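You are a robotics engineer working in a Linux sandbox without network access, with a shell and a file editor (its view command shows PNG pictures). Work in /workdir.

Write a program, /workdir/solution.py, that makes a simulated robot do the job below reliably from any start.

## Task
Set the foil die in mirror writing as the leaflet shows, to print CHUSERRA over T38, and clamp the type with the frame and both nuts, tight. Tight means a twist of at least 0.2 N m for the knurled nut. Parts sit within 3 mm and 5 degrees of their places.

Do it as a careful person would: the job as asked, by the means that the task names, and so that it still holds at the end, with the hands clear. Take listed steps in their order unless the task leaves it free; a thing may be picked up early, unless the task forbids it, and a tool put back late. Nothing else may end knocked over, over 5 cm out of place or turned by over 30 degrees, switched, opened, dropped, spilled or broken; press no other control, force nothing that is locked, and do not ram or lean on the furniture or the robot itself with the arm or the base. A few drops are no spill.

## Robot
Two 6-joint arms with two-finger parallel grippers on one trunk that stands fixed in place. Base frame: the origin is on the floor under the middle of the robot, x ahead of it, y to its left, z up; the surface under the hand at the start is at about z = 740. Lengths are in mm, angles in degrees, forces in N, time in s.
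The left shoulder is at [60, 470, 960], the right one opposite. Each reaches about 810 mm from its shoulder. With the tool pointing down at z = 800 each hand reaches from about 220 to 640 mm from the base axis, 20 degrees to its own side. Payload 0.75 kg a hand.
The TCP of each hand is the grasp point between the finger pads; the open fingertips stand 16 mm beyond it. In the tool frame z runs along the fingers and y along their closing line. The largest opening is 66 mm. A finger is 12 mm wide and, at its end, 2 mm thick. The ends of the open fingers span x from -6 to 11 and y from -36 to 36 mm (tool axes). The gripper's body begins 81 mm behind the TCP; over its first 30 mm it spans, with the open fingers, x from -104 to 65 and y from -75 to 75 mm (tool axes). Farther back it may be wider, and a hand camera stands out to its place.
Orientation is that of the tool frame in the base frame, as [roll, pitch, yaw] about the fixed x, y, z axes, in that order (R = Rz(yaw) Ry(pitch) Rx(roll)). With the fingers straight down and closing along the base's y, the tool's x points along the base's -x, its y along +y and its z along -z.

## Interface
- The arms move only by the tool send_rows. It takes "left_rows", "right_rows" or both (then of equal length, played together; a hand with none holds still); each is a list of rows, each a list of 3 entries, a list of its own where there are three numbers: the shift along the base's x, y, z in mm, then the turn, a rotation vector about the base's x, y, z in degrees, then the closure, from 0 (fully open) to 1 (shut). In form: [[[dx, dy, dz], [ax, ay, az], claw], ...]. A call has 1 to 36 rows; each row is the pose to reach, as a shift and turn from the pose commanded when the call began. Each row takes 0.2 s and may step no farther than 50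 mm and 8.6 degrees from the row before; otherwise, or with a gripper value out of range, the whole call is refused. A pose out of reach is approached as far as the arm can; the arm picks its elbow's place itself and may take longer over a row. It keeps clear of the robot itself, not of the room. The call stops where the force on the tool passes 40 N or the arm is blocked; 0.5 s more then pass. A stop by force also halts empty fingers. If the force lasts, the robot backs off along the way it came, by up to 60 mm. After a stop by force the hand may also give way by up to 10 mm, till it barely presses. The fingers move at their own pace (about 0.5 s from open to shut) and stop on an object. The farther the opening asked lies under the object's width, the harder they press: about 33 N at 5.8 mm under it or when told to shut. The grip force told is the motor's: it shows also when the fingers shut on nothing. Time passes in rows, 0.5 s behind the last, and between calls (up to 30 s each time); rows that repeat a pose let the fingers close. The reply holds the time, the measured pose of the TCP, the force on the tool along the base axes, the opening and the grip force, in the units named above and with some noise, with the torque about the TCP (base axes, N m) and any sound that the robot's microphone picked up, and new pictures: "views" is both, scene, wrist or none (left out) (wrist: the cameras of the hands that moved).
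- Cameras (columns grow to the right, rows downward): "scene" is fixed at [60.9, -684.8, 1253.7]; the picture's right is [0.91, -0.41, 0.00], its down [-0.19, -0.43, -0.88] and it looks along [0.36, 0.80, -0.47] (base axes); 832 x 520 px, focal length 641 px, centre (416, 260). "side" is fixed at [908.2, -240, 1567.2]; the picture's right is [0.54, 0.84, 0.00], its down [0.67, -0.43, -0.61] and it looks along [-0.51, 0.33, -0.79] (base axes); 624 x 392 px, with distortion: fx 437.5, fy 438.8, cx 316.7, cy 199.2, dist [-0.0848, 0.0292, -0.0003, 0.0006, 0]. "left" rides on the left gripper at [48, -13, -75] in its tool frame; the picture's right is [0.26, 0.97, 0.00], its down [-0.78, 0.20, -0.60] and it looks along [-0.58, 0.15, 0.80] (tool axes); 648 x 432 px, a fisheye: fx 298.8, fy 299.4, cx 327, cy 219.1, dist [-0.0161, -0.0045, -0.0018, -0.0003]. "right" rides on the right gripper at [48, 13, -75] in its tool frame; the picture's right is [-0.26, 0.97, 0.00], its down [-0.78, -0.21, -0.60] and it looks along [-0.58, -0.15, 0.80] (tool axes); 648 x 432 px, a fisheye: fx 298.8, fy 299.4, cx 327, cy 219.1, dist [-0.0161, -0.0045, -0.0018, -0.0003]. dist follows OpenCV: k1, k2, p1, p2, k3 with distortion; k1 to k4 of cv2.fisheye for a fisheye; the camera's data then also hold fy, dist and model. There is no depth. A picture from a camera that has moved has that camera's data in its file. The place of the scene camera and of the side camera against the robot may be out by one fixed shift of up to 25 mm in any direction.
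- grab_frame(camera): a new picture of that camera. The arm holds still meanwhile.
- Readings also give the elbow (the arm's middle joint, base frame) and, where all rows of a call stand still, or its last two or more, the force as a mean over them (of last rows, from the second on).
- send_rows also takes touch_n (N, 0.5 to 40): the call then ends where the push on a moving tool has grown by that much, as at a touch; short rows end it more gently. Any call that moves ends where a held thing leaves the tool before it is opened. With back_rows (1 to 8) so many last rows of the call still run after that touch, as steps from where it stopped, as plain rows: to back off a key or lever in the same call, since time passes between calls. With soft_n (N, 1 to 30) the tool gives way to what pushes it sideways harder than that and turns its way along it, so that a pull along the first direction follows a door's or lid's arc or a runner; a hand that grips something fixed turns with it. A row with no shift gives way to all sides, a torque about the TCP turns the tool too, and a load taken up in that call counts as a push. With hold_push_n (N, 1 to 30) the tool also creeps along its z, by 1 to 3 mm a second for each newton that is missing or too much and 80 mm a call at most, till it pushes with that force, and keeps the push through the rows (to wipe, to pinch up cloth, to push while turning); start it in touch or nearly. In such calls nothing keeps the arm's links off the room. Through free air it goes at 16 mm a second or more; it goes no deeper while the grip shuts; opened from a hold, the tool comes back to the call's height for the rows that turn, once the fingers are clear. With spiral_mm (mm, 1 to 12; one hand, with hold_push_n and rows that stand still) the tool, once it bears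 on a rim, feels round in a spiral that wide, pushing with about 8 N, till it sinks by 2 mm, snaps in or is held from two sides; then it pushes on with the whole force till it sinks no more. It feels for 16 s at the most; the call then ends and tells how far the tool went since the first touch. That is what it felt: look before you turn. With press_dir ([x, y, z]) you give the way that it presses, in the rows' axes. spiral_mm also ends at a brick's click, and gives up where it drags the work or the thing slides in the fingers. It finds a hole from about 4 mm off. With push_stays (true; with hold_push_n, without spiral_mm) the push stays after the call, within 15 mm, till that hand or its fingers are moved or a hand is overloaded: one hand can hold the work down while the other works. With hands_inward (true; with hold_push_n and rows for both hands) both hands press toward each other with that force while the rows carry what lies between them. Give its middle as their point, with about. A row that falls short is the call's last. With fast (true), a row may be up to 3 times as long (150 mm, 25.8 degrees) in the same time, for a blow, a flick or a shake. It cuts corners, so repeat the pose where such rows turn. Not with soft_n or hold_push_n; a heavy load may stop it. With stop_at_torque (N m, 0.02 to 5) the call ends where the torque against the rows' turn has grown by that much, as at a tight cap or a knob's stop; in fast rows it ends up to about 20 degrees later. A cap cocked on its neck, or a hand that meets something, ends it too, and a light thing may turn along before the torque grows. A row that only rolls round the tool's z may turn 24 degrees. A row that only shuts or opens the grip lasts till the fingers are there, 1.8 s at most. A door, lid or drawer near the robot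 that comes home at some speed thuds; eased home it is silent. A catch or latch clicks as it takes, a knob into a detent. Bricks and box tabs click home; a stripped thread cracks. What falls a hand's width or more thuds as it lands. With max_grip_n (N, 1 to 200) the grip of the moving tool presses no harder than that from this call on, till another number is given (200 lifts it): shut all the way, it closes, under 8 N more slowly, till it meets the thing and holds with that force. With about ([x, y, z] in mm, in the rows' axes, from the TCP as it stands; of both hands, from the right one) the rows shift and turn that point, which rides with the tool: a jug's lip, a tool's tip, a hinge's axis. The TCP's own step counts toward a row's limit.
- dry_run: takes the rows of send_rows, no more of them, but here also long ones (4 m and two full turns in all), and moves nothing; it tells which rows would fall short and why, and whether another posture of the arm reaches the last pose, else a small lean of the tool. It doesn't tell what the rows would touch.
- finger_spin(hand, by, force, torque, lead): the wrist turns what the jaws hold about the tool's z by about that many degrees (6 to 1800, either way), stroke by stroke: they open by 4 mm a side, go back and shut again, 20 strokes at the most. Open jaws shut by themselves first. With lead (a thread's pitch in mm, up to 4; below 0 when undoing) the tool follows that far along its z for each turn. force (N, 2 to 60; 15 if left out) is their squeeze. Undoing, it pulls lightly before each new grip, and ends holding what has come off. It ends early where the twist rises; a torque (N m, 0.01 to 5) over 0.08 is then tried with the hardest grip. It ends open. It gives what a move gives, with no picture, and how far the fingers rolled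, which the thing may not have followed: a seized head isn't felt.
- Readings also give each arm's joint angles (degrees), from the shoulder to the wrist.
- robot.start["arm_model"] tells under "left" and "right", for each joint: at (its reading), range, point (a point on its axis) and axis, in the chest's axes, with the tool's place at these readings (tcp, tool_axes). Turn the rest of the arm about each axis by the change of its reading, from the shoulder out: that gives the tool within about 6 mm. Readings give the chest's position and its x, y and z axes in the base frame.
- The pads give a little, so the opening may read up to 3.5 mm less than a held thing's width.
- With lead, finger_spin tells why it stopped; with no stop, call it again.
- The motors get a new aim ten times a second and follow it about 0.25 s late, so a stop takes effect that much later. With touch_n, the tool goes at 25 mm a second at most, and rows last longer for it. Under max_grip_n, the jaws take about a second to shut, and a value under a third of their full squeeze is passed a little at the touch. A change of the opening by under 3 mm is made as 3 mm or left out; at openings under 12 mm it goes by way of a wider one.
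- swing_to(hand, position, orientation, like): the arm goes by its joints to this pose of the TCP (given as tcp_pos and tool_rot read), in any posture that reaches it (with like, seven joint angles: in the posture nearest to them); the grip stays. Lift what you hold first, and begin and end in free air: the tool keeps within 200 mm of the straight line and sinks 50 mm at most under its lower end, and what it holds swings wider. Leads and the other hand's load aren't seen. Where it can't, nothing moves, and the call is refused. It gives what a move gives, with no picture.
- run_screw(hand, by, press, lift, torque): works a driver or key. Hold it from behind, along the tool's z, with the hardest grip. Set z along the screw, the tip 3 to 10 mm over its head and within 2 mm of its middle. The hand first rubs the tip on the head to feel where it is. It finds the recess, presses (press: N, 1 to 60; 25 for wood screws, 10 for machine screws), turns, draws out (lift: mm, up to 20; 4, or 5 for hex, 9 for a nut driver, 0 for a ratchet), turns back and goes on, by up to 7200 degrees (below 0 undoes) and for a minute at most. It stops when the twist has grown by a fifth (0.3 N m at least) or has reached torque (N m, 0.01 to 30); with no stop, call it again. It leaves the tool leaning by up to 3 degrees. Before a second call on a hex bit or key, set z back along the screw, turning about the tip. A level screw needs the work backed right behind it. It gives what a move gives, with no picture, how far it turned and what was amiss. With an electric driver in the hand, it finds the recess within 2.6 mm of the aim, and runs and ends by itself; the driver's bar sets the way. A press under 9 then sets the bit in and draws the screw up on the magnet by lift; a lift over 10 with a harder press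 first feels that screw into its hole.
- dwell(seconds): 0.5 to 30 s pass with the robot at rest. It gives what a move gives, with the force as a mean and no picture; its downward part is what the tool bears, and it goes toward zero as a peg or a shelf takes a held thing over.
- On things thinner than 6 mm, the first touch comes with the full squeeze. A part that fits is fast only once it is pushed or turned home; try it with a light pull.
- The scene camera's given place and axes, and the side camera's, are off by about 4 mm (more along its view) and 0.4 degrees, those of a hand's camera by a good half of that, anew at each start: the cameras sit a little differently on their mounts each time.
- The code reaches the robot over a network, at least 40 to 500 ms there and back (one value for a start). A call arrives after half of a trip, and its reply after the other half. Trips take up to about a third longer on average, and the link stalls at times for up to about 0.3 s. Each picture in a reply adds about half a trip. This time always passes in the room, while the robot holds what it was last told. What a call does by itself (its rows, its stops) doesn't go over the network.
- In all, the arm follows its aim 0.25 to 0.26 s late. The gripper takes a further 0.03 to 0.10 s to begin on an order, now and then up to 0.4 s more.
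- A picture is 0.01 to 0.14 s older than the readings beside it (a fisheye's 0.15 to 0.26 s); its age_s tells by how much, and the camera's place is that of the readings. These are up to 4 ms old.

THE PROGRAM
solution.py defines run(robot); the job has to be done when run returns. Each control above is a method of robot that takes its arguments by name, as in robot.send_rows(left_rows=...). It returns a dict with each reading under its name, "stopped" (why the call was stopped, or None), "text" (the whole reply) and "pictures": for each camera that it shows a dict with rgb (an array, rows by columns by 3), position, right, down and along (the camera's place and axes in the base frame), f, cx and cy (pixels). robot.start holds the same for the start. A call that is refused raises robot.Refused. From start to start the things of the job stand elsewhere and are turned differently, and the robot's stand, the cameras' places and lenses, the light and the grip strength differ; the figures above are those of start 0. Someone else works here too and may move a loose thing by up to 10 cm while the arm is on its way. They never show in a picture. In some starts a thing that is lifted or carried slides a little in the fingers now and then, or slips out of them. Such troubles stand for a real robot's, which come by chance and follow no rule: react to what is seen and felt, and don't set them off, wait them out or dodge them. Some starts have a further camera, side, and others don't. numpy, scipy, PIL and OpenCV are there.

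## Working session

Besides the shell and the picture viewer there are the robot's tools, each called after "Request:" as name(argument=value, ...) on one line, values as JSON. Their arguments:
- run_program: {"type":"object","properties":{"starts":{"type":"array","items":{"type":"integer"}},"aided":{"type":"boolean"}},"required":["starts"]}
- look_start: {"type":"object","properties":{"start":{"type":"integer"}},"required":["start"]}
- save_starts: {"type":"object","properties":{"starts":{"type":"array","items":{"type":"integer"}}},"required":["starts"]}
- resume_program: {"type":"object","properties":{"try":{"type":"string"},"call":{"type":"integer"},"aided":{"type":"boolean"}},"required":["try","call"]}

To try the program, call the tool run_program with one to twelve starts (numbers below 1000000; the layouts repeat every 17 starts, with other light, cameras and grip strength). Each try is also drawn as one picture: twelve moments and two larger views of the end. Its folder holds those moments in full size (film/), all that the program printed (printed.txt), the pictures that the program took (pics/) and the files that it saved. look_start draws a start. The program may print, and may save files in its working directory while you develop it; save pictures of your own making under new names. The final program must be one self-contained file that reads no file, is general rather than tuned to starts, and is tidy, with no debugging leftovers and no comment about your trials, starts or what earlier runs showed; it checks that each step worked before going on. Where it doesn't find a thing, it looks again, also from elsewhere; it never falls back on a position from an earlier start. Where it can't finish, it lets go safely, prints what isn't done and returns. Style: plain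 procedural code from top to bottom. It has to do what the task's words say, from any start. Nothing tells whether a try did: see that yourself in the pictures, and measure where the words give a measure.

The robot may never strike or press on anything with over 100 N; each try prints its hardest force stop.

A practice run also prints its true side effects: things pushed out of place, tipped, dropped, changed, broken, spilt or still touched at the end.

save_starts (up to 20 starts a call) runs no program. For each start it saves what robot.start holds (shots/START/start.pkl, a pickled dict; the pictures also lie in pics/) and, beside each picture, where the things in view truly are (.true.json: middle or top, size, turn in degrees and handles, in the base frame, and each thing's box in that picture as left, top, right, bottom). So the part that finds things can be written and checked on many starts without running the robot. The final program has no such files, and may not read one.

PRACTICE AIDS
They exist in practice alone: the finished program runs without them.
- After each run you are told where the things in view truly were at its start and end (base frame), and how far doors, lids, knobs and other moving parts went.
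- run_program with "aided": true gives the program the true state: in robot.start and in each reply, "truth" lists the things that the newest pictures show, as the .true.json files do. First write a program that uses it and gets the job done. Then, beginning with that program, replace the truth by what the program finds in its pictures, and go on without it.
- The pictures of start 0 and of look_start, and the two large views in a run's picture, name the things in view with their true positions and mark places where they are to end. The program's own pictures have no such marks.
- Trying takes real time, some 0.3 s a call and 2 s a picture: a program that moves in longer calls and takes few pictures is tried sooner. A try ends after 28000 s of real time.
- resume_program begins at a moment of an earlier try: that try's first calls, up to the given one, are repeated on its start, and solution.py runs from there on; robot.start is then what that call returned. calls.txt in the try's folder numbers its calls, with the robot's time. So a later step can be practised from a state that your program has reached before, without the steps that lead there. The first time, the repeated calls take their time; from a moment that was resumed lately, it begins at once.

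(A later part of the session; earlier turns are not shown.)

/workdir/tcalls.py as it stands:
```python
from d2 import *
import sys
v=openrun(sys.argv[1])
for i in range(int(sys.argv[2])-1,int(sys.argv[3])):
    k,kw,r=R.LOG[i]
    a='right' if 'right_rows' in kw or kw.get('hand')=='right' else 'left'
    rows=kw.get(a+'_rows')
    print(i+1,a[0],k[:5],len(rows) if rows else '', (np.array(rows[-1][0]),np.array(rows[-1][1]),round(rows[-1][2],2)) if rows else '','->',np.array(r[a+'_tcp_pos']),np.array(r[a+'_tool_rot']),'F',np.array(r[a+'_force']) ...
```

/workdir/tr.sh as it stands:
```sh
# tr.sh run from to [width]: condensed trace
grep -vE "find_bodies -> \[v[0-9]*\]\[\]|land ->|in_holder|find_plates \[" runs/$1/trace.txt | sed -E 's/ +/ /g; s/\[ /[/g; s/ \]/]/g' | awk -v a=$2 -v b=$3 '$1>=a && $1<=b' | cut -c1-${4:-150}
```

Request:
run_program(starts=[17,18,19,20,21,22,23,25,26,28,32,33], aided=true)

```text
start 17: the program ran to its end; ended at 2091 s after 518 calls; force stops 0; side effects: ft a1 on the floor; picture: runs/027_start17/film.png
truly, at the start (base frame, mm): type holder middle [499.0, 26.0, 768.0], turned 73.0 degrees; letter c type middle [402.0, -249.0, 762.0], turned 116.0 degrees; letter h type middle [331.0, 78.0, 762.0], turned -13.0 degrees; letter u type middle [441.0, 178.0, 762.0], turned -141.0 degrees; letter s type middle [329.0, 163.0, 762.0], turned -17.0 degrees; letter e type middle [367.0, 143.0, 762.0], turned 6.0 degrees; letter r type middle [334.0, 36.0, 762.0], turned 66.0 degrees; letter r type middle [360.0, 322.0, 762.0], turned 28.0 degrees; letter a type middle [495.0, -284.0, 762.0], turned 114.0 degrees; letter t type middle [359.0, -199.0, 762.0], turned 12.0 degrees; figure three type middle [364.0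, 95.0, 762.0], turned -19.0 degrees; figure eight type middle [375.0, -118.0, 762.0], turned 135.0 degrees; clamp frame middle [555.0, 270.0, 752.0], turned -177.0 degrees; knurled nut middle [356.0, -53.0, 753.0], turned 12.0 degrees; knurled nut middle [332.0, -286.0, 753.0], turned 110.0 degrees; letter b type middle [357.0, 222.0, 762.0], turned -90.0 degrees
truly, at the end (base frame, mm): type holder middle [450.0, 14.0, 768.0], turned 72.0 degrees; letter c type middle [449.0, 68.0, 775.0], turned 72.0 degrees; letter h type middle [597.0, -192.0, 8.0], turned -22.0 degrees; letter u type middle [441.0, 178.0, 762.0], turned -141.0 degrees; letter s type middle [329.0, 163.0, 762.0], turned -17.0 degrees; letter e type middle [367.0, 143.0, 762.0], turned 6.0 degrees; letter r type middle [334.0, 36.0, 762.0], turned 66.0 degrees; letter r type middle [360.0, 322.0, 762.0], turned 28.0 degrees; letter a type middle [495.0, -284.0, 762.0], turned 114.0 degrees; letter t type middle [359.0, -199.0, 762.0], turned 12.0 degrees; figure three type middle [364.0, 95.0, 762.0], turned -19.0 degrees; figure eight type middle [375.0, -118.0, 762.0], turned 135.0 degrees; clamp frame middle [555.0, 270.0, 752.0], turned -177.0 degrees; knurled nut middle [395.0, -161.0, 753.0], turned 4.0 degrees; knurled nut middle [332.0, -286.0, 753.0], turned 110.0 degrees; letter o type middle [422.0, 269.0, 762.0], turned -90.0 degrees
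Not done: setting type H and all that follows (the part was not found).

start 18: the program ran to its end; ended at 2446 s after 993 calls; force stops 0; side effects: none; picture: runs/027_start18/film.png
truly, at the start (base frame, mm): type holder middle [486.0, -22.0, 768.0], turned -90.0 degrees; letter c type middle [364.0, 13.0, 754.0], turned 10.0 degrees; letter h type middle [434.0, 218.0, 762.0], turned -180.0 degrees; letter u type middle [414.0, -20.0, 762.0], turned 66.0 degrees; letter s type middle [555.0, 16.0, 762.0], turned -56.0 degrees; letter e type middle [377.0, 131.0, 762.0], turned -110.0 degrees; letter r type middle [377.0, -317.0, 762.0], turned -21.0 degrees; letter r type middle [446.0, 298.0, 762.0], turned 109.0 degrees; letter a type middle [498.0, -354.0, 758.0], turned 153.0 degrees; letter t type middle [446.0, -325.0, 762.0], turned -160.0 degrees; figure three type middle [477.0, 108.0, 762.0], turned -154.0 degrees; figure eight type middle [537.0, -202.0, 762.0], turned -137.0 degrees; clamp frame middle [617.0, 202.0, 751.0], turned 10.0 degrees; knurled nut middle [446.0, -202.0, 753.0], turned -1.0 degrees; knurled nut middle [466.0, -263.0, 753.0], turned -81.0 degrees; letter b type middle [407.0, 170.0, 762.0], turned -90.0 degrees
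truly, at the end (base frame, mm): type holder middle [445.0, -21.0, 768.0], turned -69.0 degrees; letter c type middle [480.0, -62.0, 775.0], turned -69.0 degrees; letter h type middle [475.0, -48.0, 775.0], turned -69.0 degrees; letter u type middle [469.0, -34.0, 775.0], turned -69.0 degrees; letter s type middle [465.0, -21.0, 775.0], turned -69.0 degrees; letter e type middle [460.0, -9.0, 775.0], turned -69.0 degrees; letter r type middle [449.0, 19.0, 775.0], turned -69.0 degrees; letter r type middle [455.0, 4.0, 775.0], turned -69.0 degrees; letter a type middle [444.0, 33.0, 775.0], turned -69.0 degrees; letter t type middle [433.0, -39.0, 775.0], turned -69.0 degrees; figure three type middle [428.0, -27.0, 775.0], turned -69.0 degrees; figure eight type middle [424.0, -15.0, 775.0], turned -69.0 degrees; clamp frame middle [446.0, -21.0, 773.0], turned -69.0 degrees; knurled nut middle [472.0, -91.0, 782.0], turned -52.0 degrees; knurled nut middle [418.0, 50.0, 782.0], turned -7.0 degrees; letter o type middle [472.0, 217.0, 762.0], turned -90.0 degrees

start 19: the program ran to its end; ended at 3418 s after 1229 calls; force stops 0; side effects: none; picture: runs/027_start19/film.png
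truly, at the start (base frame, mm): type holder middle [580.0, 21.0, 768.0], turned 70.0 degrees; letter c type middle [452.0, -159.0, 762.0], turned -16.0 degrees; letter h type middle [436.0, 2.0, 762.0], turned -17.0 degrees; letter u type middle [528.0, -226.0, 762.0], turned 7.0 degrees; letter s type middle [555.0, 366.0, 757.0], turned 15.0 degrees; letter e type middle [482.0, -1.0, 762.0], turned -17.0 degrees; letter r type middle [485.0, 151.0, 762.0], turned 170.0 degrees; letter r type middle [404.0, 159.0, 747.0], turned -169.0 degrees; letter a type middle [617.0, -250.0, 762.0], turned 43.0 degrees; letter t type middle [494.0, -234.0, 762.0], turned 103.0 degrees; figure three type middle [446.0, 290.0, 762.0], turned 46.0 degrees; figure eight type middle [493.0, -315.0, 746.0], turned -13.0 degrees; clamp frame middle [676.0, 306.0, 749.0], turned -89.0 degrees; knurled nut middle [563.0, -119.0, 753.0], turned -25.0 degrees; knurled nut middle [498.0, -185.0, 753.0], turned -89.0 degrees; letter b type middle [457.0, 222.0, 762.0], turned -90.0 degrees
truly, at the end (base frame, mm): type holder middle [451.0, 18.0, 768.0], turned 79.0 degrees; letter c type middle [443.0, 72.0, 775.0], turned 79.0 degrees; letter h type middle [440.0, 57.0, 775.0], turned 79.0 degrees; letter u type middle [438.0, 42.0, 775.0], turned 79.0 degrees; letter s type middle [435.0, 29.0, 775.0], turned 79.0 degrees; letter e type middle [433.0, 16.0, 775.0], turned 79.0 degrees; letter r type middle [430.0, 3.0, 775.0], turned 79.0 degrees; letter r type middle [427.0, -12.0, 775.0], turned 79.0 degrees; letter a type middle [424.0, -28.0, 775.0], turned 79.0 degrees; letter t type middle [471.0, 28.0, 775.0], turned 79.0 degrees; figure three type middle [469.0, 15.0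, 775.0], turned 79.0 degrees; figure eight type middle [467.0, 2.0, 775.0], turned 79.0 degrees; clamp frame middle [451.0, 19.0, 773.0], turned 79.0 degrees; knurled nut middle [465.0, 92.0, 782.0], turned 93.0 degrees; knurled nut middle [437.0, -56.0, 782.0], turned -36.0 degrees; letter b type middle [457.0, 222.0, 762.0], turned -90.0 degrees

start 20: the program ran to its end; ended at 2736 s after 1049 calls; force stops 0; side effects: none; picture: runs/027_start20/film.png
truly, at the start (base frame, mm): type holder middle [396.0, 66.0, 768.0], turned -4.0 degrees; letter c type middle [440.0, -243.0, 762.0], turned 179.0 degrees; letter h type middle [528.0, 79.0, 762.0], turned -93.0 degrees; letter u type middle [344.0, -35.0, 762.0], turned -124.0 degrees; letter s type middle [584.0, -19.0, 746.0], turned 3.0 degrees; letter e type middle [483.0, -102.0, 762.0], turned -123.0 degrees; letter r type middle [426.0, -289.0, 762.0], turned -60.0 degrees; letter r type middle [400.0, -17.0, 762.0], turned 67.0 degrees; letter a type middle [498.0, -175.0, 762.0], turned -119.0 degrees; letter t type middle [532.0, -68.0, 762.0], turned -85.0 degrees; figure three type middle [434.0, 311.0, 762.0], turned 128.0 degrees; figure eight type middle [527.0, -14.0, 762.0], turned 59.0 degrees; clamp frame middle [529.0, 303.0, 752.0], turned -87.0 degrees; knurled nut middle [366.0, 141.0, 753.0], turned 175.0 degrees; knurled nut middle [445.0, -17.0, 753.0], turned -41.0 degrees; figure six type middle [422.0, -115.0, 762.0], turned -90.0 degrees
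truly, at the end (base frame, mm): type holder middle [398.0, 85.0, 768.0], turned 9.0 degrees; letter c type middle [445.0, 111.0, 775.0], turned 9.0 degrees; letter h type middle [431.0, 109.0, 775.0], turned 9.0 degrees; letter u type middle [416.0, 106.0, 775.0], turned 9.0 degrees; letter s type middle [402.0, 104.0, 775.0], turned 9.0 degrees; letter e type middle [390.0, 102.0, 775.0], turned 9.0 degrees; letter r type middle [361.0, 97.0, 775.0], turned 9.0 degrees; letter r type middle [376.0, 100.0, 775.0], turned 9.0 degrees; letter a type middle [345.0, 95.0, 775.0], turned 10.0 degrees; letter t type middle [412.0, 69.0, 775.0], turned 9.0 degrees; figure three type middle [400.0, 67.0, 775.0], turned 9.0 degrees; figure eight type middle [387.0, 65.0, 775.0], turned 9.0 degrees; clamp frame middle [399.0, 86.0, 773.0], turned 9.0 degrees; knurled nut middle [472.0, 97.0, 782.0], turned -5.0 degrees; knurled nut middle [324.0, 73.0, 782.0], turned -61.0 degrees; letter o type middle [422.0, 269.0, 762.0], turned -90.0 degrees

start 21: the program ran to its end; ended at 3940 s after 2169 calls; force stops 0; side effects: none; picture: runs/027_start21/film.png
truly, at the start (base frame, mm): type holder middle [397.0, 48.0, 768.0], turned 90.0 degrees; letter c type middle [302.0, -18.0, 762.0], turned 49.0 degrees; letter h type middle [301.0, 345.0, 762.0], turned -118.0 degrees; letter u type middle [371.0, -268.0, 762.0], turned -81.0 degrees; letter s type middle [401.0, 234.0, 762.0], turned 3.0 degrees; letter e type middle [501.0, -106.0, 762.0], turned -161.0 degrees; letter r type middle [392.0, 173.0, 762.0], turned 28.0 degrees; letter r type middle [280.0, 35.0, 762.0], turned -166.0 degrees; letter a type middle [323.0, -340.0, 754.0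], turned 113.0 degrees; letter t type middle [429.0, -325.0, 750.0], turned -157.0 degrees; figure three type middle [282.0, 86.0, 762.0], turned 12.0 degrees; figure eight type middle [488.0, -43.0, 762.0], turned -90.0 degrees; clamp frame middle [494.0, 267.0, 752.0], turned -64.0 degrees; knurled nut middle [497.0, 35.0, 753.0], turned 158.0 degrees; knurled nut middle [467.0, -276.0, 753.0], turned 163.0 degrees; letter b type middle [307.0, 222.0, 762.0], turned -90.0 degrees
truly, at the end (base frame, mm): type holder middle [405.0, 59.0, 768.0], turned 96.0 degrees; letter c type middle [382.0, 106.0, 775.0], turned 96.0 degrees; letter h type middle [383.0, 91.0, 775.0], turned 96.0 degrees; letter u type middle [385.0, 76.0, 775.0], turned 96.0 degrees; letter s type middle [386.0, 63.0, 775.0], turned 96.0 degrees; letter e type middle [388.0, 50.0, 775.0], turned 96.0 degrees; letter r type middle [391.0, 22.0, 775.0], turned 96.0 degrees; letter r type middle [389.0, 36.0, 775.0], turned 96.0 degrees; letter a type middle [392.0, 7.0, 775.0], turned 96.0 degrees; letter t type middle [421.0, 72.0, 775.0], turned 96.0 degrees; figure three type middle [423.0, 60.0, 775.0], turned 96.0 degrees; figure eight type middle [424.0, 47.0, 775.0], turned 96.0 degrees; clamp frame middle [405.0, 60.0, 773.0], turned 96.0 degrees; knurled nut middle [397.0, 134.0, 781.0], turned -170.0 degrees; knurled nut middle [413.0, -15.0, 783.0], turned 51.0 degrees; letter o type middle [372.0, 269.0, 762.0], turned -90.0 degrees
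Not done: tightening the second nut and all that follows (the holder's studs are out of reach).

start 22: the program ran to its end; ended at 2207 s after 926 calls; force stops 0; side effects: none; picture: runs/027_start22/film.png
truly, at the start (base frame, mm): type holder middle [437.0, 80.0, 768.0], turned -90.0 degrees; letter c type middle [511.0, 99.0, 762.0], turned 134.0 degrees; letter h type middle [379.0, 235.0, 762.0], turned -136.0 degrees; letter u type middle [351.0, 17.0, 762.0], turned -154.0 degrees; letter s type middle [338.0, 354.0, 762.0], turned 120.0 degrees; letter e type middle [527.0, 168.0, 762.0], turned 100.0 degrees; letter r type middle [301.0, 61.0, 747.0], turned -180.0 degrees; letter r type middle [332.0, -59.0, 762.0], turned 166.0 degrees; letter a type middle [313.0, -207.0, 754.0], turned -166.0 degrees; letter t type middle [470.0, -42.0, 762.0], turned 9.0 degrees; figure three type middle [382.0, 316.0, 762.0], turned -157.0 degrees; figure eight type middle [547.0, 39.0, 762.0], turned 9.0 degrees; clamp frame middle [546.0, 269.0, 752.0], turned -147.0 degrees; knurled nut middle [357.0, 148.0, 753.0], turned -38.0 degrees; knurled nut middle [359.0, -198.0, 753.0], turned -165.0 degrees; figure six type middle [422.0, -65.0, 762.0], turned -90.0 degrees
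truly, at the end (base frame, mm): type holder middle [416.0, 88.0, 768.0], turned -107.0 degrees; letter c type middle [419.0, 34.0, 775.0], turned -107.0 degrees; letter h type middle [423.0, 49.0, 775.0], turned -107.0 degrees; letter u type middle [427.0, 63.0, 775.0], turned -107.0 degrees; letter s type middle [431.0, 76.0, 775.0], turned -107.0 degrees; letter e type middle [435.0, 88.0, 775.0], turned -107.0 degrees; letter r type middle [443.0, 116.0, 775.0], turned -107.0 degrees; letter r type middle [439.0, 102.0, 775.0], turned -107.0 degrees; letter a type middle [448.0, 131.0, 775.0], turned -107.0 degrees; letter t type middle [395.0, 81.0, 775.0], turned -107.0 degrees; figure three type middle [399.0, 93.0, 775.0], turned -107.0 degrees; figure eight type middle [403.0, 105.0, 775.0], turned -107.0 degrees; clamp frame middle [416.0, 87.0, 773.0], turned -107.0 degrees; knurled nut middle [394.0, 16.0, 782.0], turned 131.0 degrees; knurled nut middle [438.0, 160.0, 782.0], turned -47.0 degrees; letter o type middle [422.0, 319.0, 762.0], turned -90.0 degrees

start 23: the program ran to its end; ended at 2617 s after 1058 calls; force stops 0; side effects: none; picture: runs/027_start23/film.png
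truly, at the start (base frame, mm): type holder middle [487.0, -20.0, 768.0], turned -90.0 degrees; letter c type middle [383.0, -128.0, 762.0], turned -60.0 degrees; letter h type middle [583.0, 13.0, 762.0], turned -16.0 degrees; letter u type middle [465.0, -328.0, 762.0], turned 146.0 degrees; letter s type middle [386.0, 22.0, 762.0], turned 140.0 degrees; letter e type middle [490.0, 279.0, 762.0], turned 108.0 degrees; letter r type middle [570.0, -118.0, 762.0], turned 109.0 degrees; letter r type middle [418.0, -76.0, 762.0], turned 139.0 degrees; letter a type middle [527.0, -374.0, 750.0], turned 11.0 degrees; letter t type middle [529.0, -140.0, 762.0], turned -106.0 degrees; figure three type middle [379.0, 62.0, 762.0], turned -70.0 degrees; figure eight type middle [555.0, -302.0, 762.0], turned -169.0 degrees; clamp frame middle [593.0, 202.0, 752.0], turned 95.0 degrees; knurled nut middle [593.0, -203.0, 753.0], turned 56.0 degrees; knurled nut middle [491.0, -208.0, 753.0], turned -109.0 degrees; letter b type middle [407.0, 172.0, 762.0], turned -90.0 degrees
truly, at the end (base frame, mm): type holder middle [450.0, -20.0, 768.0], turned -70.0 degrees; letter c type middle [484.0, -62.0, 775.0], turned -70.0 degrees; letter h type middle [479.0, -48.0, 775.0], turned -71.0 degrees; letter u type middle [474.0, -33.0, 775.0], turned -70.0 degrees; letter s type middle [470.0, -21.0, 775.0], turned -70.0 degrees; letter e type middle [465.0, -9.0, 775.0], turned -70.0 degrees; letter r type middle [455.0, 20.0, 775.0], turned -70.0 degrees; letter r type middle [460.0, 4.0, 775.0], turned -70.0 degrees; letter a type middle [450.0, 34.0, 775.0], turned -70.0 degrees; letter t type middle [438.0, -38.0, 775.0], turned -71.0 degrees; figure three type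 middle [433.0, -26.0, 775.0], turned -71.0 degrees; figure eight type middle [429.0, -14.0, 775.0], turned -71.0 degrees; clamp frame middle [450.0, -20.0, 773.0], turned -71.0 degrees; knurled nut middle [425.0, 51.0, 782.0], turned -159.0 degrees; knurled nut middle [475.0, -90.0, 782.0], turned 44.0 degrees; letter o type middle [472.0, 219.0, 762.0], turned -90.0 degrees

start 25: the program ran to its end; ended at 2509 s after 1041 calls; force stops 0; side effects: none; picture: runs/027_start25/film.png
truly, at the start (base frame, mm): type holder middle [433.0, 77.0, 768.0], turned -90.0 degrees; letter c type middle [521.0, 123.0, 762.0], turned 43.0 degrees; letter h type middle [340.0, 415.0, 748.0], turned -78.0 degrees; letter u type middle [467.0, -43.0, 762.0], turned 152.0 degrees; letter s type middle [325.0, 158.0, 762.0], turned 23.0 degrees; letter e type middle [333.0, 201.0, 762.0], turned 16.0 degrees; letter r type middle [334.0, -225.0, 762.0], turned -70.0 degrees; letter r type middle [584.0, 356.0, 747.0], turned 31.0 degrees; letter a type middle [531.0, -229.0, 762.0], turned -77.0 degrees; letter t type middle [351.0, 103.0, 762.0], turned 113.0 degrees; figure three type middle [577.0, 166.0, 746.0], turned 37.0 degrees; figure eight type middle [470.0, -132.0, 762.0], turned -23.0 degrees; clamp frame middle [507.0, 292.0, 752.0], turned -90.0 degrees; knurled nut middle [441.0, 218.0, 753.0], turned -173.0 degrees; knurled nut middle [539.0, -147.0, 753.0], turned -132.0 degrees; figure six type middle [419.0, -68.0, 762.0], turned -90.0 degrees
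truly, at the end (base frame, mm): type holder middle [393.0, 82.0, 768.0], turned -119.0 degrees; letter c type middle [384.0, 28.0, 775.0], turned -119.0 degrees; letter h type middle [391.0, 41.0, 775.0], turned -119.0 degrees; letter u type middle [398.0, 54.0, 775.0], turned -119.0 degrees; letter s type middle [406.0, 67.0, 775.0], turned -119.0 degrees; letter e type middle [413.0, 80.0, 775.0], turned -119.0 degrees; letter r type middle [420.0, 92.0, 775.0], turned -119.0 degrees; letter r type middle [427.0, 104.0, 775.0], turned -119.0 degrees; letter a type middle [434.0, 117.0, 775.0], turned -119.0 degrees; letter t type middle [371.0, 79.0, 775.0], turned -119.0 degrees; figure three type middle [378.0, 90.0, 775.0], turned -119.0 degrees; figure eight type middle [384.0, 101.0, 775.0], turned -119.0 degrees; clamp frame middle [393.0, 81.0, 773.0], turned -119.0 degrees; knurled nut middle [356.0, 16.0, 782.0], turned 56.0 degrees; knurled nut middle [430.0, 147.0, 782.0], turned 7.0 degrees; letter o type middle [417.0, 316.0, 762.0], turned -90.0 degrees

start 26: the program ran to its end; ended at 2927 s after 1155 calls; force stops 1, the hardest at 40 N; side effects: none; picture: runs/027_start26/film.png
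truly, at the start (base frame, mm): type holder middle [487.0, 80.0, 768.0], turned -90.0 degrees; letter c type middle [462.0, -210.0, 762.0], turned 141.0 degrees; letter h type middle [417.0, 238.0, 762.0], turned -96.0 degrees; letter u type middle [381.0, -122.0, 762.0], turned 10.0 degrees; letter s type middle [572.0, 207.0, 762.0], turned -23.0 degrees; letter e type middle [416.0, 128.0, 762.0], turned 2.0 degrees; letter r type middle [515.0, -263.0, 747.0], turned -152.0 degrees; letter r type middle [581.0, 398.0, 762.0], turned 100.0 degrees; letter a type middle [583.0, -60.0, 762.0], turned -26.0 degrees; letter t type middle [420.0, 35.0, 762.0], turned 151.0 degrees; figure three type middle [421.0, 354.0, 762.0], turned 85.0 degrees; figure eight type middle [587.0, -261.0, 746.0], turned -33.0 degrees; clamp frame middle [601.0, 307.0, 752.0], turned -22.0 degrees; knurled nut middle [378.0, 122.0, 753.0], turned -160.0 degrees; knurled nut middle [472.0, -254.0, 745.0], turned 173.0 degrees; letter b type middle [407.0, 272.0, 762.0], turned -90.0 degrees
truly, at the end (base frame, mm): type holder middle [445.0, 96.0, 768.0], turned -123.0 degrees; letter c type middle [432.0, 43.0, 775.0], turned -123.0 degrees; letter h type middle [440.0, 56.0, 775.0], turned -123.0 degrees; letter u type middle [449.0, 69.0, 775.0], turned -123.0 degrees; letter s type middle [456.0, 80.0, 775.0], turned -123.0 degrees; letter e type middle [463.0, 91.0, 775.0], turned -123.0 degrees; letter r type middle [478.0, 115.0, 775.0], turned -123.0 degrees; letter r type middle [470.0, 102.0, 775.0], turned -123.0 degrees; letter a type middle [487.0, 129.0, 775.0], turned -123.0 degrees; letter t type middle [423.0, 95.0, 775.0], turned -123.0 degrees; figure three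 type middle [430.0, 106.0, 775.0], turned -123.0 degrees; figure eight type middle [437.0, 117.0, 775.0], turned -123.0 degrees; clamp frame middle [445.0, 95.0, 773.0], turned -123.0 degrees; knurled nut middle [404.0, 33.0, 782.0], turned 10.0 degrees; knurled nut middle [485.0, 159.0, 782.0], turned 169.0 degrees; letter o type middle [472.0, 319.0, 762.0], turned -90.0 degrees

start 28: the program ran to its end; ended at 2294 s after 645 calls; force stops 0; side effects: none; picture: runs/027_start28/film.png
truly, at the start (base frame, mm): type holder middle [509.0, -27.0, 768.0], turned 149.0 degrees; letter c type middle [505.0, -191.0, 762.0], turned -149.0 degrees; letter h type middle [586.0, 130.0, 762.0], turned -120.0 degrees; letter u type middle [465.0, 134.0, 762.0], turned 31.0 degrees; letter s type middle [401.0, 292.0, 762.0], turned 36.0 degrees; letter e type middle [368.0, -20.0, 762.0], turned -32.0 degrees; letter r type middle [400.0, 160.0, 762.0], turned -88.0 degrees; letter r type middle [637.0, 85.0, 750.0], turned 82.0 degrees; letter a type middle [502.0, -303.0, 762.0], turned 21.0 degrees; letter t type middle [480.0, -271.0, 762.0], turned 59.0 degrees; figure three type middle [405.0, 101.0, 762.0], turned -84.0 degrees; figure eight type middle [371.0, -263.0, 762.0], turned -30.0 degrees; clamp frame middle [535.0, 296.0, 752.0], turned -91.0 degrees; knurled nut middle [408.0, -161.0, 753.0], turned 128.0 degrees; knurled nut middle [550.0, -275.0, 753.0], turned 129.0 degrees; letter b type middle [401.0, 204.0, 762.0], turned -90.0 degrees
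truly, at the end (base frame, mm): type holder middle [425.0, -11.0, 768.0], turned 116.0 degrees; letter c type middle [387.0, 27.0, 775.0], turned 116.0 degrees; letter h type middle [393.0, 14.0, 775.0], turned 115.0 degrees; letter u type middle [400.0, 0.0, 775.0], turned 116.0 degrees; letter s type middle [405.0, -12.0, 775.0], turned 116.0 degrees; letter e type middle [411.0, -24.0, 775.0], turned 116.0 degrees; letter r type middle [418.0, -38.0, 775.0], turned 116.0 degrees; letter r type middle [424.0, -51.0, 775.0], turned 116.0 degrees; letter a type middle [430.0, -65.0, 775.0], turned 116.0 degrees; letter t type middle [436.0, 8.0, 775.0], turned 116.0 degrees; figure three type middle [441.0, -4.0, 775.0], turned 116.0 degrees; figure eight type middle [447.0, -15.0, 775.0], turned 116.0 degrees; clamp frame middle [425.0, -11.0, 773.0], turned 116.0 degrees; knurled nut middle [408.0, -161.0, 753.0], turned 128.0 degrees; knurled nut middle [550.0, -275.0, 753.0], turned 129.0 degrees; letter o type middle [466.0, 251.0, 762.0], turned -90.0 degrees
Not done: lining up the type and putting on the frame and all that follows (the frame is out of reach).

start 32: the program ran to its end; ended at 1959 s after 870 calls; force stops 0; side effects: none; picture: runs/027_start32/film.png
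truly, at the start (base frame, mm): type holder middle [386.0, 27.0, 768.0], turned -91.0 degrees; letter c type middle [495.0, -41.0, 762.0], turned 35.0 degrees; letter h type middle [339.0, 371.0, 748.0], turned 119.0 degrees; letter u type middle [469.0, -272.0, 762.0], turned -143.0 degrees; letter s type middle [329.0, 147.0, 762.0], turned -49.0 degrees; letter e type middle [388.0, 185.0, 762.0], turned 16.0 degrees; letter r type middle [288.0, -145.0, 762.0], turned -142.0 degrees; letter r type middle [500.0, 81.0, 762.0], turned -146.0 degrees; letter a type middle [286.0, 23.0, 762.0], turned 157.0 degrees; letter t type middle [288.0, -81.0, 762.0], turned 119.0 degrees; figure three type middle [316.0, 80.0, 762.0], turned 115.0 degrees; figure eight type middle [316.0, -219.0, 762.0], turned -110.0 degrees; clamp frame middle [514.0, 263.0, 752.0], turned -142.0 degrees; knurled nut middle [270.0, 92.0, 752.0], turned -93.0 degrees; knurled nut middle [420.0, -217.0, 753.0], turned -163.0 degrees; letter b type middle [308.0, 219.0, 762.0], turned -91.0 degrees
truly, at the end (base frame, mm): type holder middle [385.0, 26.0, 768.0], turned -91.0 degrees; letter c type middle [403.0, -25.0, 775.0], turned -91.0 degrees; letter h type middle [403.0, -10.0, 775.0], turned -91.0 degrees; letter u type middle [403.0, 5.0, 775.0], turned -91.0 degrees; letter s type middle [403.0, 18.0, 775.0], turned -91.0 degrees; letter e type middle [403.0, 31.0, 775.0], turned -91.0 degrees; letter r type middle [404.0, 62.0, 775.0], turned -92.0 degrees; letter r type middle [404.0, 45.0, 775.0], turned -91.0 degrees; letter a type middle [404.0, 76.0, 775.0], turned -91.0 degrees; letter t type middle [367.0, 13.0, 775.0], turned -91.0 degrees; figure three type middle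 [367.0, 26.0, 775.0], turned -91.0 degrees; figure eight type middle [367.0, 39.0, 775.0], turned -91.0 degrees; clamp frame middle [386.0, 26.0, 773.0], turned -91.0 degrees; knurled nut middle [386.0, 101.0, 782.0], turned -157.0 degrees; knurled nut middle [384.0, -49.0, 782.0], turned 102.0 degrees; letter o type middle [373.0, 266.0, 762.0], turned -91.0 degrees

start 33: the program ran to its end; ended at 1837 s after 831 calls; force stops 0; side effects: none; picture: runs/027_start33/film.png
truly, at the start (base frame, mm): type holder middle [385.0, -117.0, 768.0], turned -90.0 degrees; letter c type middle [290.0, -87.0, 762.0], turned -120.0 degrees; letter h type middle [300.0, -196.0, 762.0], turned -120.0 degrees; letter u type middle [501.0, -293.0, 762.0], turned -172.0 degrees; letter s type middle [340.0, 64.0, 762.0], turned -7.0 degrees; letter e type middle [428.0, 5.0, 762.0], turned -172.0 degrees; letter r type middle [499.0, -22.0, 762.0], turned -72.0 degrees; letter r type middle [299.0, 199.0, 762.0], turned -78.0 degrees; letter a type middle [354.0, -401.0, 762.0], turned -47.0 degrees; letter t type middle [453.0, -38.0, 762.0], turned -44.0 degrees; figure three type middle [492.0, 127.0, 762.0], turned 40.0 degrees; figure eight type middle [470.0, -200.0, 762.0], turned -27.0 degrees; clamp frame middle [459.0, 190.0, 752.0], turned -2.0 degrees; knurled nut middle [395.0, -318.0, 753.0], turned -38.0 degrees; knurled nut middle [454.0, -265.0, 753.0], turned -28.0 degrees; sample sandal middle [580.0, -380.0, 779.0], turned -87.0 degrees
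truly, at the end (base frame, mm): type holder middle [382.0, -117.0, 768.0], turned -90.0 degrees; letter c type middle [401.0, -169.0, 775.0], turned -90.0 degrees; letter h type middle [401.0, -154.0, 775.0], turned -90.0 degrees; letter u type middle [401.0, -139.0, 775.0], turned -90.0 degrees; letter s type middle [401.0, -123.0, 775.0], turned -89.0 degrees; letter e type middle [401.0, -110.0, 775.0], turned -89.0 degrees; letter r type middle [400.0, -96.0, 775.0], turned -89.0 degrees; letter r type middle [400.0, -82.0, 775.0], turned -89.0 degrees; letter a type middle [400.0, -67.0, 775.0], turned -89.0 degrees; letter t type middle [365.0, -131.0, 775.0], turned -90.0 degrees; figure three type middle [365.0, -118.0, 775.0], turned -90.0 degrees; figure eight type middle [364.0, -105.0, 775.0], turned -90.0 degrees; clamp frame middle [383.0, -118.0, 773.0], turned -90.0 degrees; knurled nut middle [382.0, -42.0, 782.0], turned 14.0 degrees; knurled nut middle [383.0, -192.0, 782.0], turned -163.0 degrees; figure six type middle [371.0, -262.0, 762.0], turned -90.0 degrees
```

```bash
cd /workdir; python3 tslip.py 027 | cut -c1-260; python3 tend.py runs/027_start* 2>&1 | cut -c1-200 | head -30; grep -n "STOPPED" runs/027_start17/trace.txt
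```

```text
027_start17 126 left [328.8  74.9 833.4] [-178.1, -0.6, 167.1] w 15.7 F 9.1 stopped in row 5 ( 20 ['heard: thud, thud'] [('letter h type', [597.0, -192.0, 8.0], 90)]
027_start19 506 right [ 544.5 -250.9  814.8] [-179.2, 17.0, 88.7] w 15.5 F 8.2 stopped in row 10  11 [] [('figure eight type', [557.0, -227.0, 754.0], 90)]
027_start19 690 right [ 551.5 -111.9  831.5] [178.3, 26.6, 167.3] w 24.8 F 9.7 stopped in row 7 ( 28 [] [('knurled nut', [562.0, -119.0, 753.0], 0)]
027_start22 225 left [403.4 248.1 789. ] [-178.2, 38.7, 61.5] w 15.7 F 7.5 stopped in row 9 ( 11 [] [('letter r type', [401.0, 242.0, 755.0], 90)]
027_start22 260 left [393.6 216.2 802.2] [179.4, 0.0, 92.3] w 15.7 F 8.7 stopped in row 7 ( 11 [] [('letter r type', [392.0, 226.0, 762.0], 0)]
027_start26 228 left [563.4 198.5 832.6] [179.5, 9.0, 147.8] w 15.6 F 9.1 stopped in row 6 ( 22 [] [('letter s type', [579.0, 236.0, 758.0], 103), ('type board', [492.0, 80.0, 744.0], 0)]
027_start26 541 left [418.  -34.3 804.9] [179.6, 19.8, 117.0] w 15.6 F 9.5 stopped in row 7 ( 11 [] [('figure eight type', [417.0, -37.0, 762.0], 0)]
027_start28 140 right [ 480.1 -117.3  832.4] [-178.8, -2.3, 178.7] w 15.4 F 9.1 stopped in row 12  25 [] [('letter c type', [502.0, -118.0, 758.0], 103)]
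027_start28 398 right [ 481.4 -185.6  839. ] [-175.8, 1.5, -113.1] w 15.4 F 9.9 stopped in row 14  25 [] [('letter a type', [477.0, -235.0, 755.0], 90)]
027_start28 630 left [425.8 -12.  817.4] [-179.5, 11.6, 116.0] w 59.3 F 26.1 stopped in row 11  11 [] []
Traceback (most recent call last):
  File "/workdir/tend.py", line 18, in <module>
    openrun(run); L=[l for l in open(f'runs/{run}/trace.txt')]
                                ~~~~^^^^^^^^^^^^^^^^^^^^^^^^^
FileNotFoundError: [Errno 2] No such file or directory: 'runs/runs/027_start17/trace.txt'
62: 126  404      STOPPED stopped in row 5 (left hand): the held thing left the tool; the commanded pose is now the measured one
```

```bash
cd /workdir && python3 tend.py $(cd runs; ls -d 027_*) 2>&1 | cut -c1-200 | head -30; python3 tcalls.py 027_start17 121 127; bash tr.sh 027_start17 118 132 170; ls runs/027_start17/film
```

```text
027_start17 slides 0 calls 518 t 2091.3
027_start18 slides 0 calls 993 t 2446.1
027_start19 slides 0 calls 1229 t 3418.0
027_start20 slides 0 calls 1049 t 2735.4
027_start21 slides 0 calls 2169 t 3940.2
027_start22 slides 0 calls 926 t 2206.5
027_start23 slides 0 calls 1058 t 2616.5
027_start25 slides 0 calls 1041 t 2508.9
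027_start26 slides 0 calls 1155 t 2927.1
027_start28 slides 0 calls 645 t 2294.4
027_start32 slides 0 calls 870 t 1958.5
027_start33 slides 0 calls 831 t 1836.7
121 l send_ 19 (array([-130.52,  -17.3 ,  -39.93]), array([  7.29, -16.76, -71.86]), 0.61) -> [338.3  73.  826.7] [-178.    -0.2  167.9] F [ 3.3 -2.7  4.6] w 26.3 
122 l send_ 15 (array([ -7.77,   2.31, -25.14]), array([ 0.05, -0.04, -0.5 ]), 0.61) -> [329.5  76.4 802.2] [-178.5   -0.3  167.3] F [ 2.4 -3.5  3.8] w 26.3 
123 l send_ 10 (array([  0.4 ,   0.04, -19.6 ]), array([-0.13,  0.04,  0.12]), 0.61) -> [329.6  76.9 781.9] [-178.6   -0.3  167.3] F [ 0.8 -0.9  4.4] w 26.3 
124 l send_ 2 (array([0., 0., 0.]), array([0., 0., 0.]), 1.0) -> [329.5  77.  781.6] [-178.6   -0.3  167.3] F [-1.   0.6  5.6] w 15.7 
125 l send_ 11 (array([ 5.02, -7.72, 52.52]), array([-2.13, -1.39, -0.13]), 1.0) -> [328.6  76.  812.4] [-178.4   -0.6  167.2] F [-1.8  2.6 -7.7] w 15.7 
126 l send_ 20 (array([105.95, -16.29,  18.82]), array([-5.18,  2.57, 85.17]), 1.0) -> [328.8  74.9 833.4] [-178.1   -0.6  167.1] F [ 3.3 -4.4  0.5] w 0.0 stopped in row 5 (
127 l send_ 2 (array([0., 0., 0.]), array([0., 0., 0.]), 0.85) -> [329.1  75.6 833.2] [-178.4   -0.5  167.1] F [-3.9  6.3 -0.9] w 10.1 
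 119 386 see_holder v42 <holder [449.6 14.7 767.1] yaw 71.6 lean 0 |holder d[-0.4 0.7 -0.9] yaw 72 tilt 0> s0.99
 119 386 check_type -> C True -0.1 [-0. 0.2]/[-13 2] [-0.2 0.2]/[0 -1] (6s)
 119 386 ===== setting type H
 119 386 advance <H [330.7 78.6 762.] yaw -13.0 lean 0 |H d[-0.3 0.6 -0.] yaw -13 tilt 0> seat type H
 119 386 plan_move -> plan(left w16.0 j26.0 th0 tw0 SEAT) 
 121 392 still_there -> True v43 <H [330.6 79. 762.] yaw -13.6 lean 0 |H d[-0.4 1. -0.] yaw -13 tilt 0> 
 125 404 pick -> True width 15.7 (13s)
 125 404 seat_type left seat type H 0
 126 404 STOPPED stopped in row 5 (left hand): the held thing left the tool; the commanded pose is now the measured one
 126 406 seat_type raises Mishap('stopped in row 5 (left hand): the held thing left the tool; the commanded pose is now the measured one')
 126 406 advance raises Mishap('stopped in row 5 (left hand): the held thing left the tool; the commanded pose is now the measured one')
 126 406 recover
 129 411 find_again <H [330.2 77.5 762.] yaw -13.7 lean 0>
 129 411 examine [330.2 77.5 761.]
 132 425 find_bodies -> [v44 v45 v46][] 
 132 425 search [330.2 77.5 758.]
00_0s.png
01_52s.png
02_137s.png
03_195s.png
04_312s.png
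05_488s.png
06_757s.png
07_985s.png
08_1226s.png
09_1434s.png
10_1770s.png
11_2091s.png
```

View /workdir/start0/pics/000_scene.png

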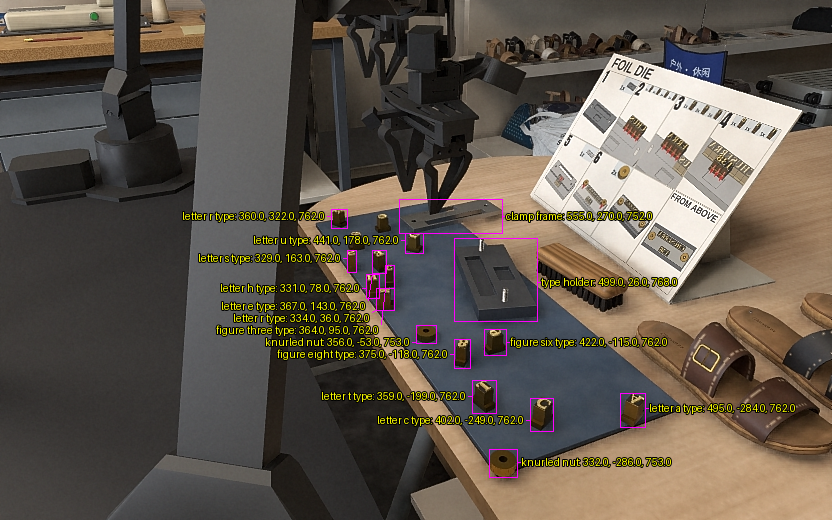

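```bash
cd /workdir && cat tend.py | head -30; bash tr.sh 027_start28 560 700 230 | grep -vE "check_type -> . True|see_holder|plan_move|see_load|put_down" | head -50
```

```text
# final truth in the holder's frame: tend.py RUN...
from d2 import *
import sys
S.holder=Record(pose=np.eye(4)); SE=type_seats()
def offs(T):
    H=[t for t in T if t['name']=='type holder'][0]; P=inverse(shift(*H['centre'][:2],748)@turn(Z,H['yaw'])); out=[]
    ty=[(apply(P,np.array([t['centre']]))[0],t) for t in T if t['name'].endswith(' type')]
    for s in SE:
        p,t=min(ty,key=lambda e:norm(e[0]-s.pose[:3,3]-[0,0,14]),default=(None,None)); d=p-s.pose[:3,3]-[0,0,14]
        g=t['name'].split()[1]; g=NAMES.get(g,g.upper())
        out.append(f"{s.glyph}{d[0]:+.1f}"+('' if g==s.glyph and abs(d[1])<1.6 and abs(d[2])<1.1 and t['tilt']<4 and abs((t['yaw']-H['yaw']+180)%360-180)<4 else f"!{g}{d[1:]}t{t['tilt']}y{t['yaw']-H['yaw']}"))
    for t in T:
        if t['name'] in('clamp frame','knurled nut'):
            p=apply(P,np.array([t['centre']]))[0]
            if abs(p[0])<100 and abs(p[1])<45: out.append(f"{t['name'].split()[1]}z{p[2]:.0f}")
    return ' '.join(out)
for run in sys.argv[1:]:
    openrun(run); L=[l for l in open(f'runs/{run}/trace.txt')]
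    c=[int(l.split()[0]) for l in L if '===== putting on the frame' in l]
    print(run,'slides',sum('slide_type <' in l for l in L),'calls',len(R.LOG),'t',R.LOG[-1][2]['clock'])
    full=lambda V:sum(t['name'].endswith(' type') for t in V['truth'])>=11 and any(t['name']=='type holder' for t in V['truth'])
    if c:
        b=[V for V in R.V if V['call']<=c[0] and full(V)]; e=[V for V in R.V if full(V)]
        print('   before',offs(b[-1]['truth'])); print('   end   ',offs(e[-1]['truth']))
 585 2055 adjust_type <R [416.9 -35.4 773.8] yaw 115.7 lean 0 |R d[-0.1 0.6 -1.2] yaw 115 tilt 0>
 611 2161 advance <frame [535.2 296.1 752.5] yaw -91.1 lean 1 |frame d[0.2 0.1 0.5] yaw -91 tilt 0> seat the frame
 614 2176 still_there -> True v168 <frame [535.6 295.7 752.5] yaw -91.2 lean 1 |frame d[0.6 -0.3 0.5] yaw -91 tilt 0> 
 622 2201 pick -> True width 59.6 (23s)
 622 2201 seat_frame left seat the frame 0
 630 2229 STOPPED stopped in row 11 (left hand): the held thing left the tool; the commanded pose is now the measured one
 630 2232 seat_frame raises Mishap('stopped in row 11 (left hand): the held thing left the tool; the commanded pose is now the measured one')
 630 2232 advance raises Mishap('stopped in row 11 (left hand): the held thing left the tool; the commanded pose is now the measured one')
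 630 2232 recover
 633 2237 find_again <frame [426.4 -10.8 752.] yaw 115.7 lean 0 |frame d[1.4 0.2 -21.] yaw 116 tilt 0>
 640 2265 locate <frame [426.4 -10.8 752.] yaw 115.7 lean 0 |frame d[1.4 0.2 -21.] yaw 116 tilt 0> [v170 v171 v172]
 640 2265 find_plate -> True <frame [445. -23.1 751.7] yaw 116.2 lean 2> (5s)
 640 2265 find_again <holder [424.8 -10.5 767.2] yaw 115.4 lean 0 |holder d[-0.2 0.5 -0.8] yaw 116 tilt 0>
 644 2288 locate <holder [424.8 -10.5 767.2] yaw 115.4 lean 0 |holder d[-0.2 0.5 -0.8] yaw 116 tilt 0> [v173 v174 v175]
 644 2288 find_plate -> True <holder [425. -12.2 768.] yaw 115.7 lean 0 |holder d[0. -1.2 -0.] yaw 116 tilt 0> 
 644 2288 advance <frame [445. -23.1 751.7] yaw 116.2 lean 2> None
 644 2288 plan_clearing <frame [445. -23.1 751.7] yaw 116.2 lean 2> None
 644 2288 rake_frame
 644 2288 rake_frame raises Unfinished('the frame is out of reach')
 644 2288 advance raises Unfinished('the frame is out of reach')
 644 2288 ~^^
```

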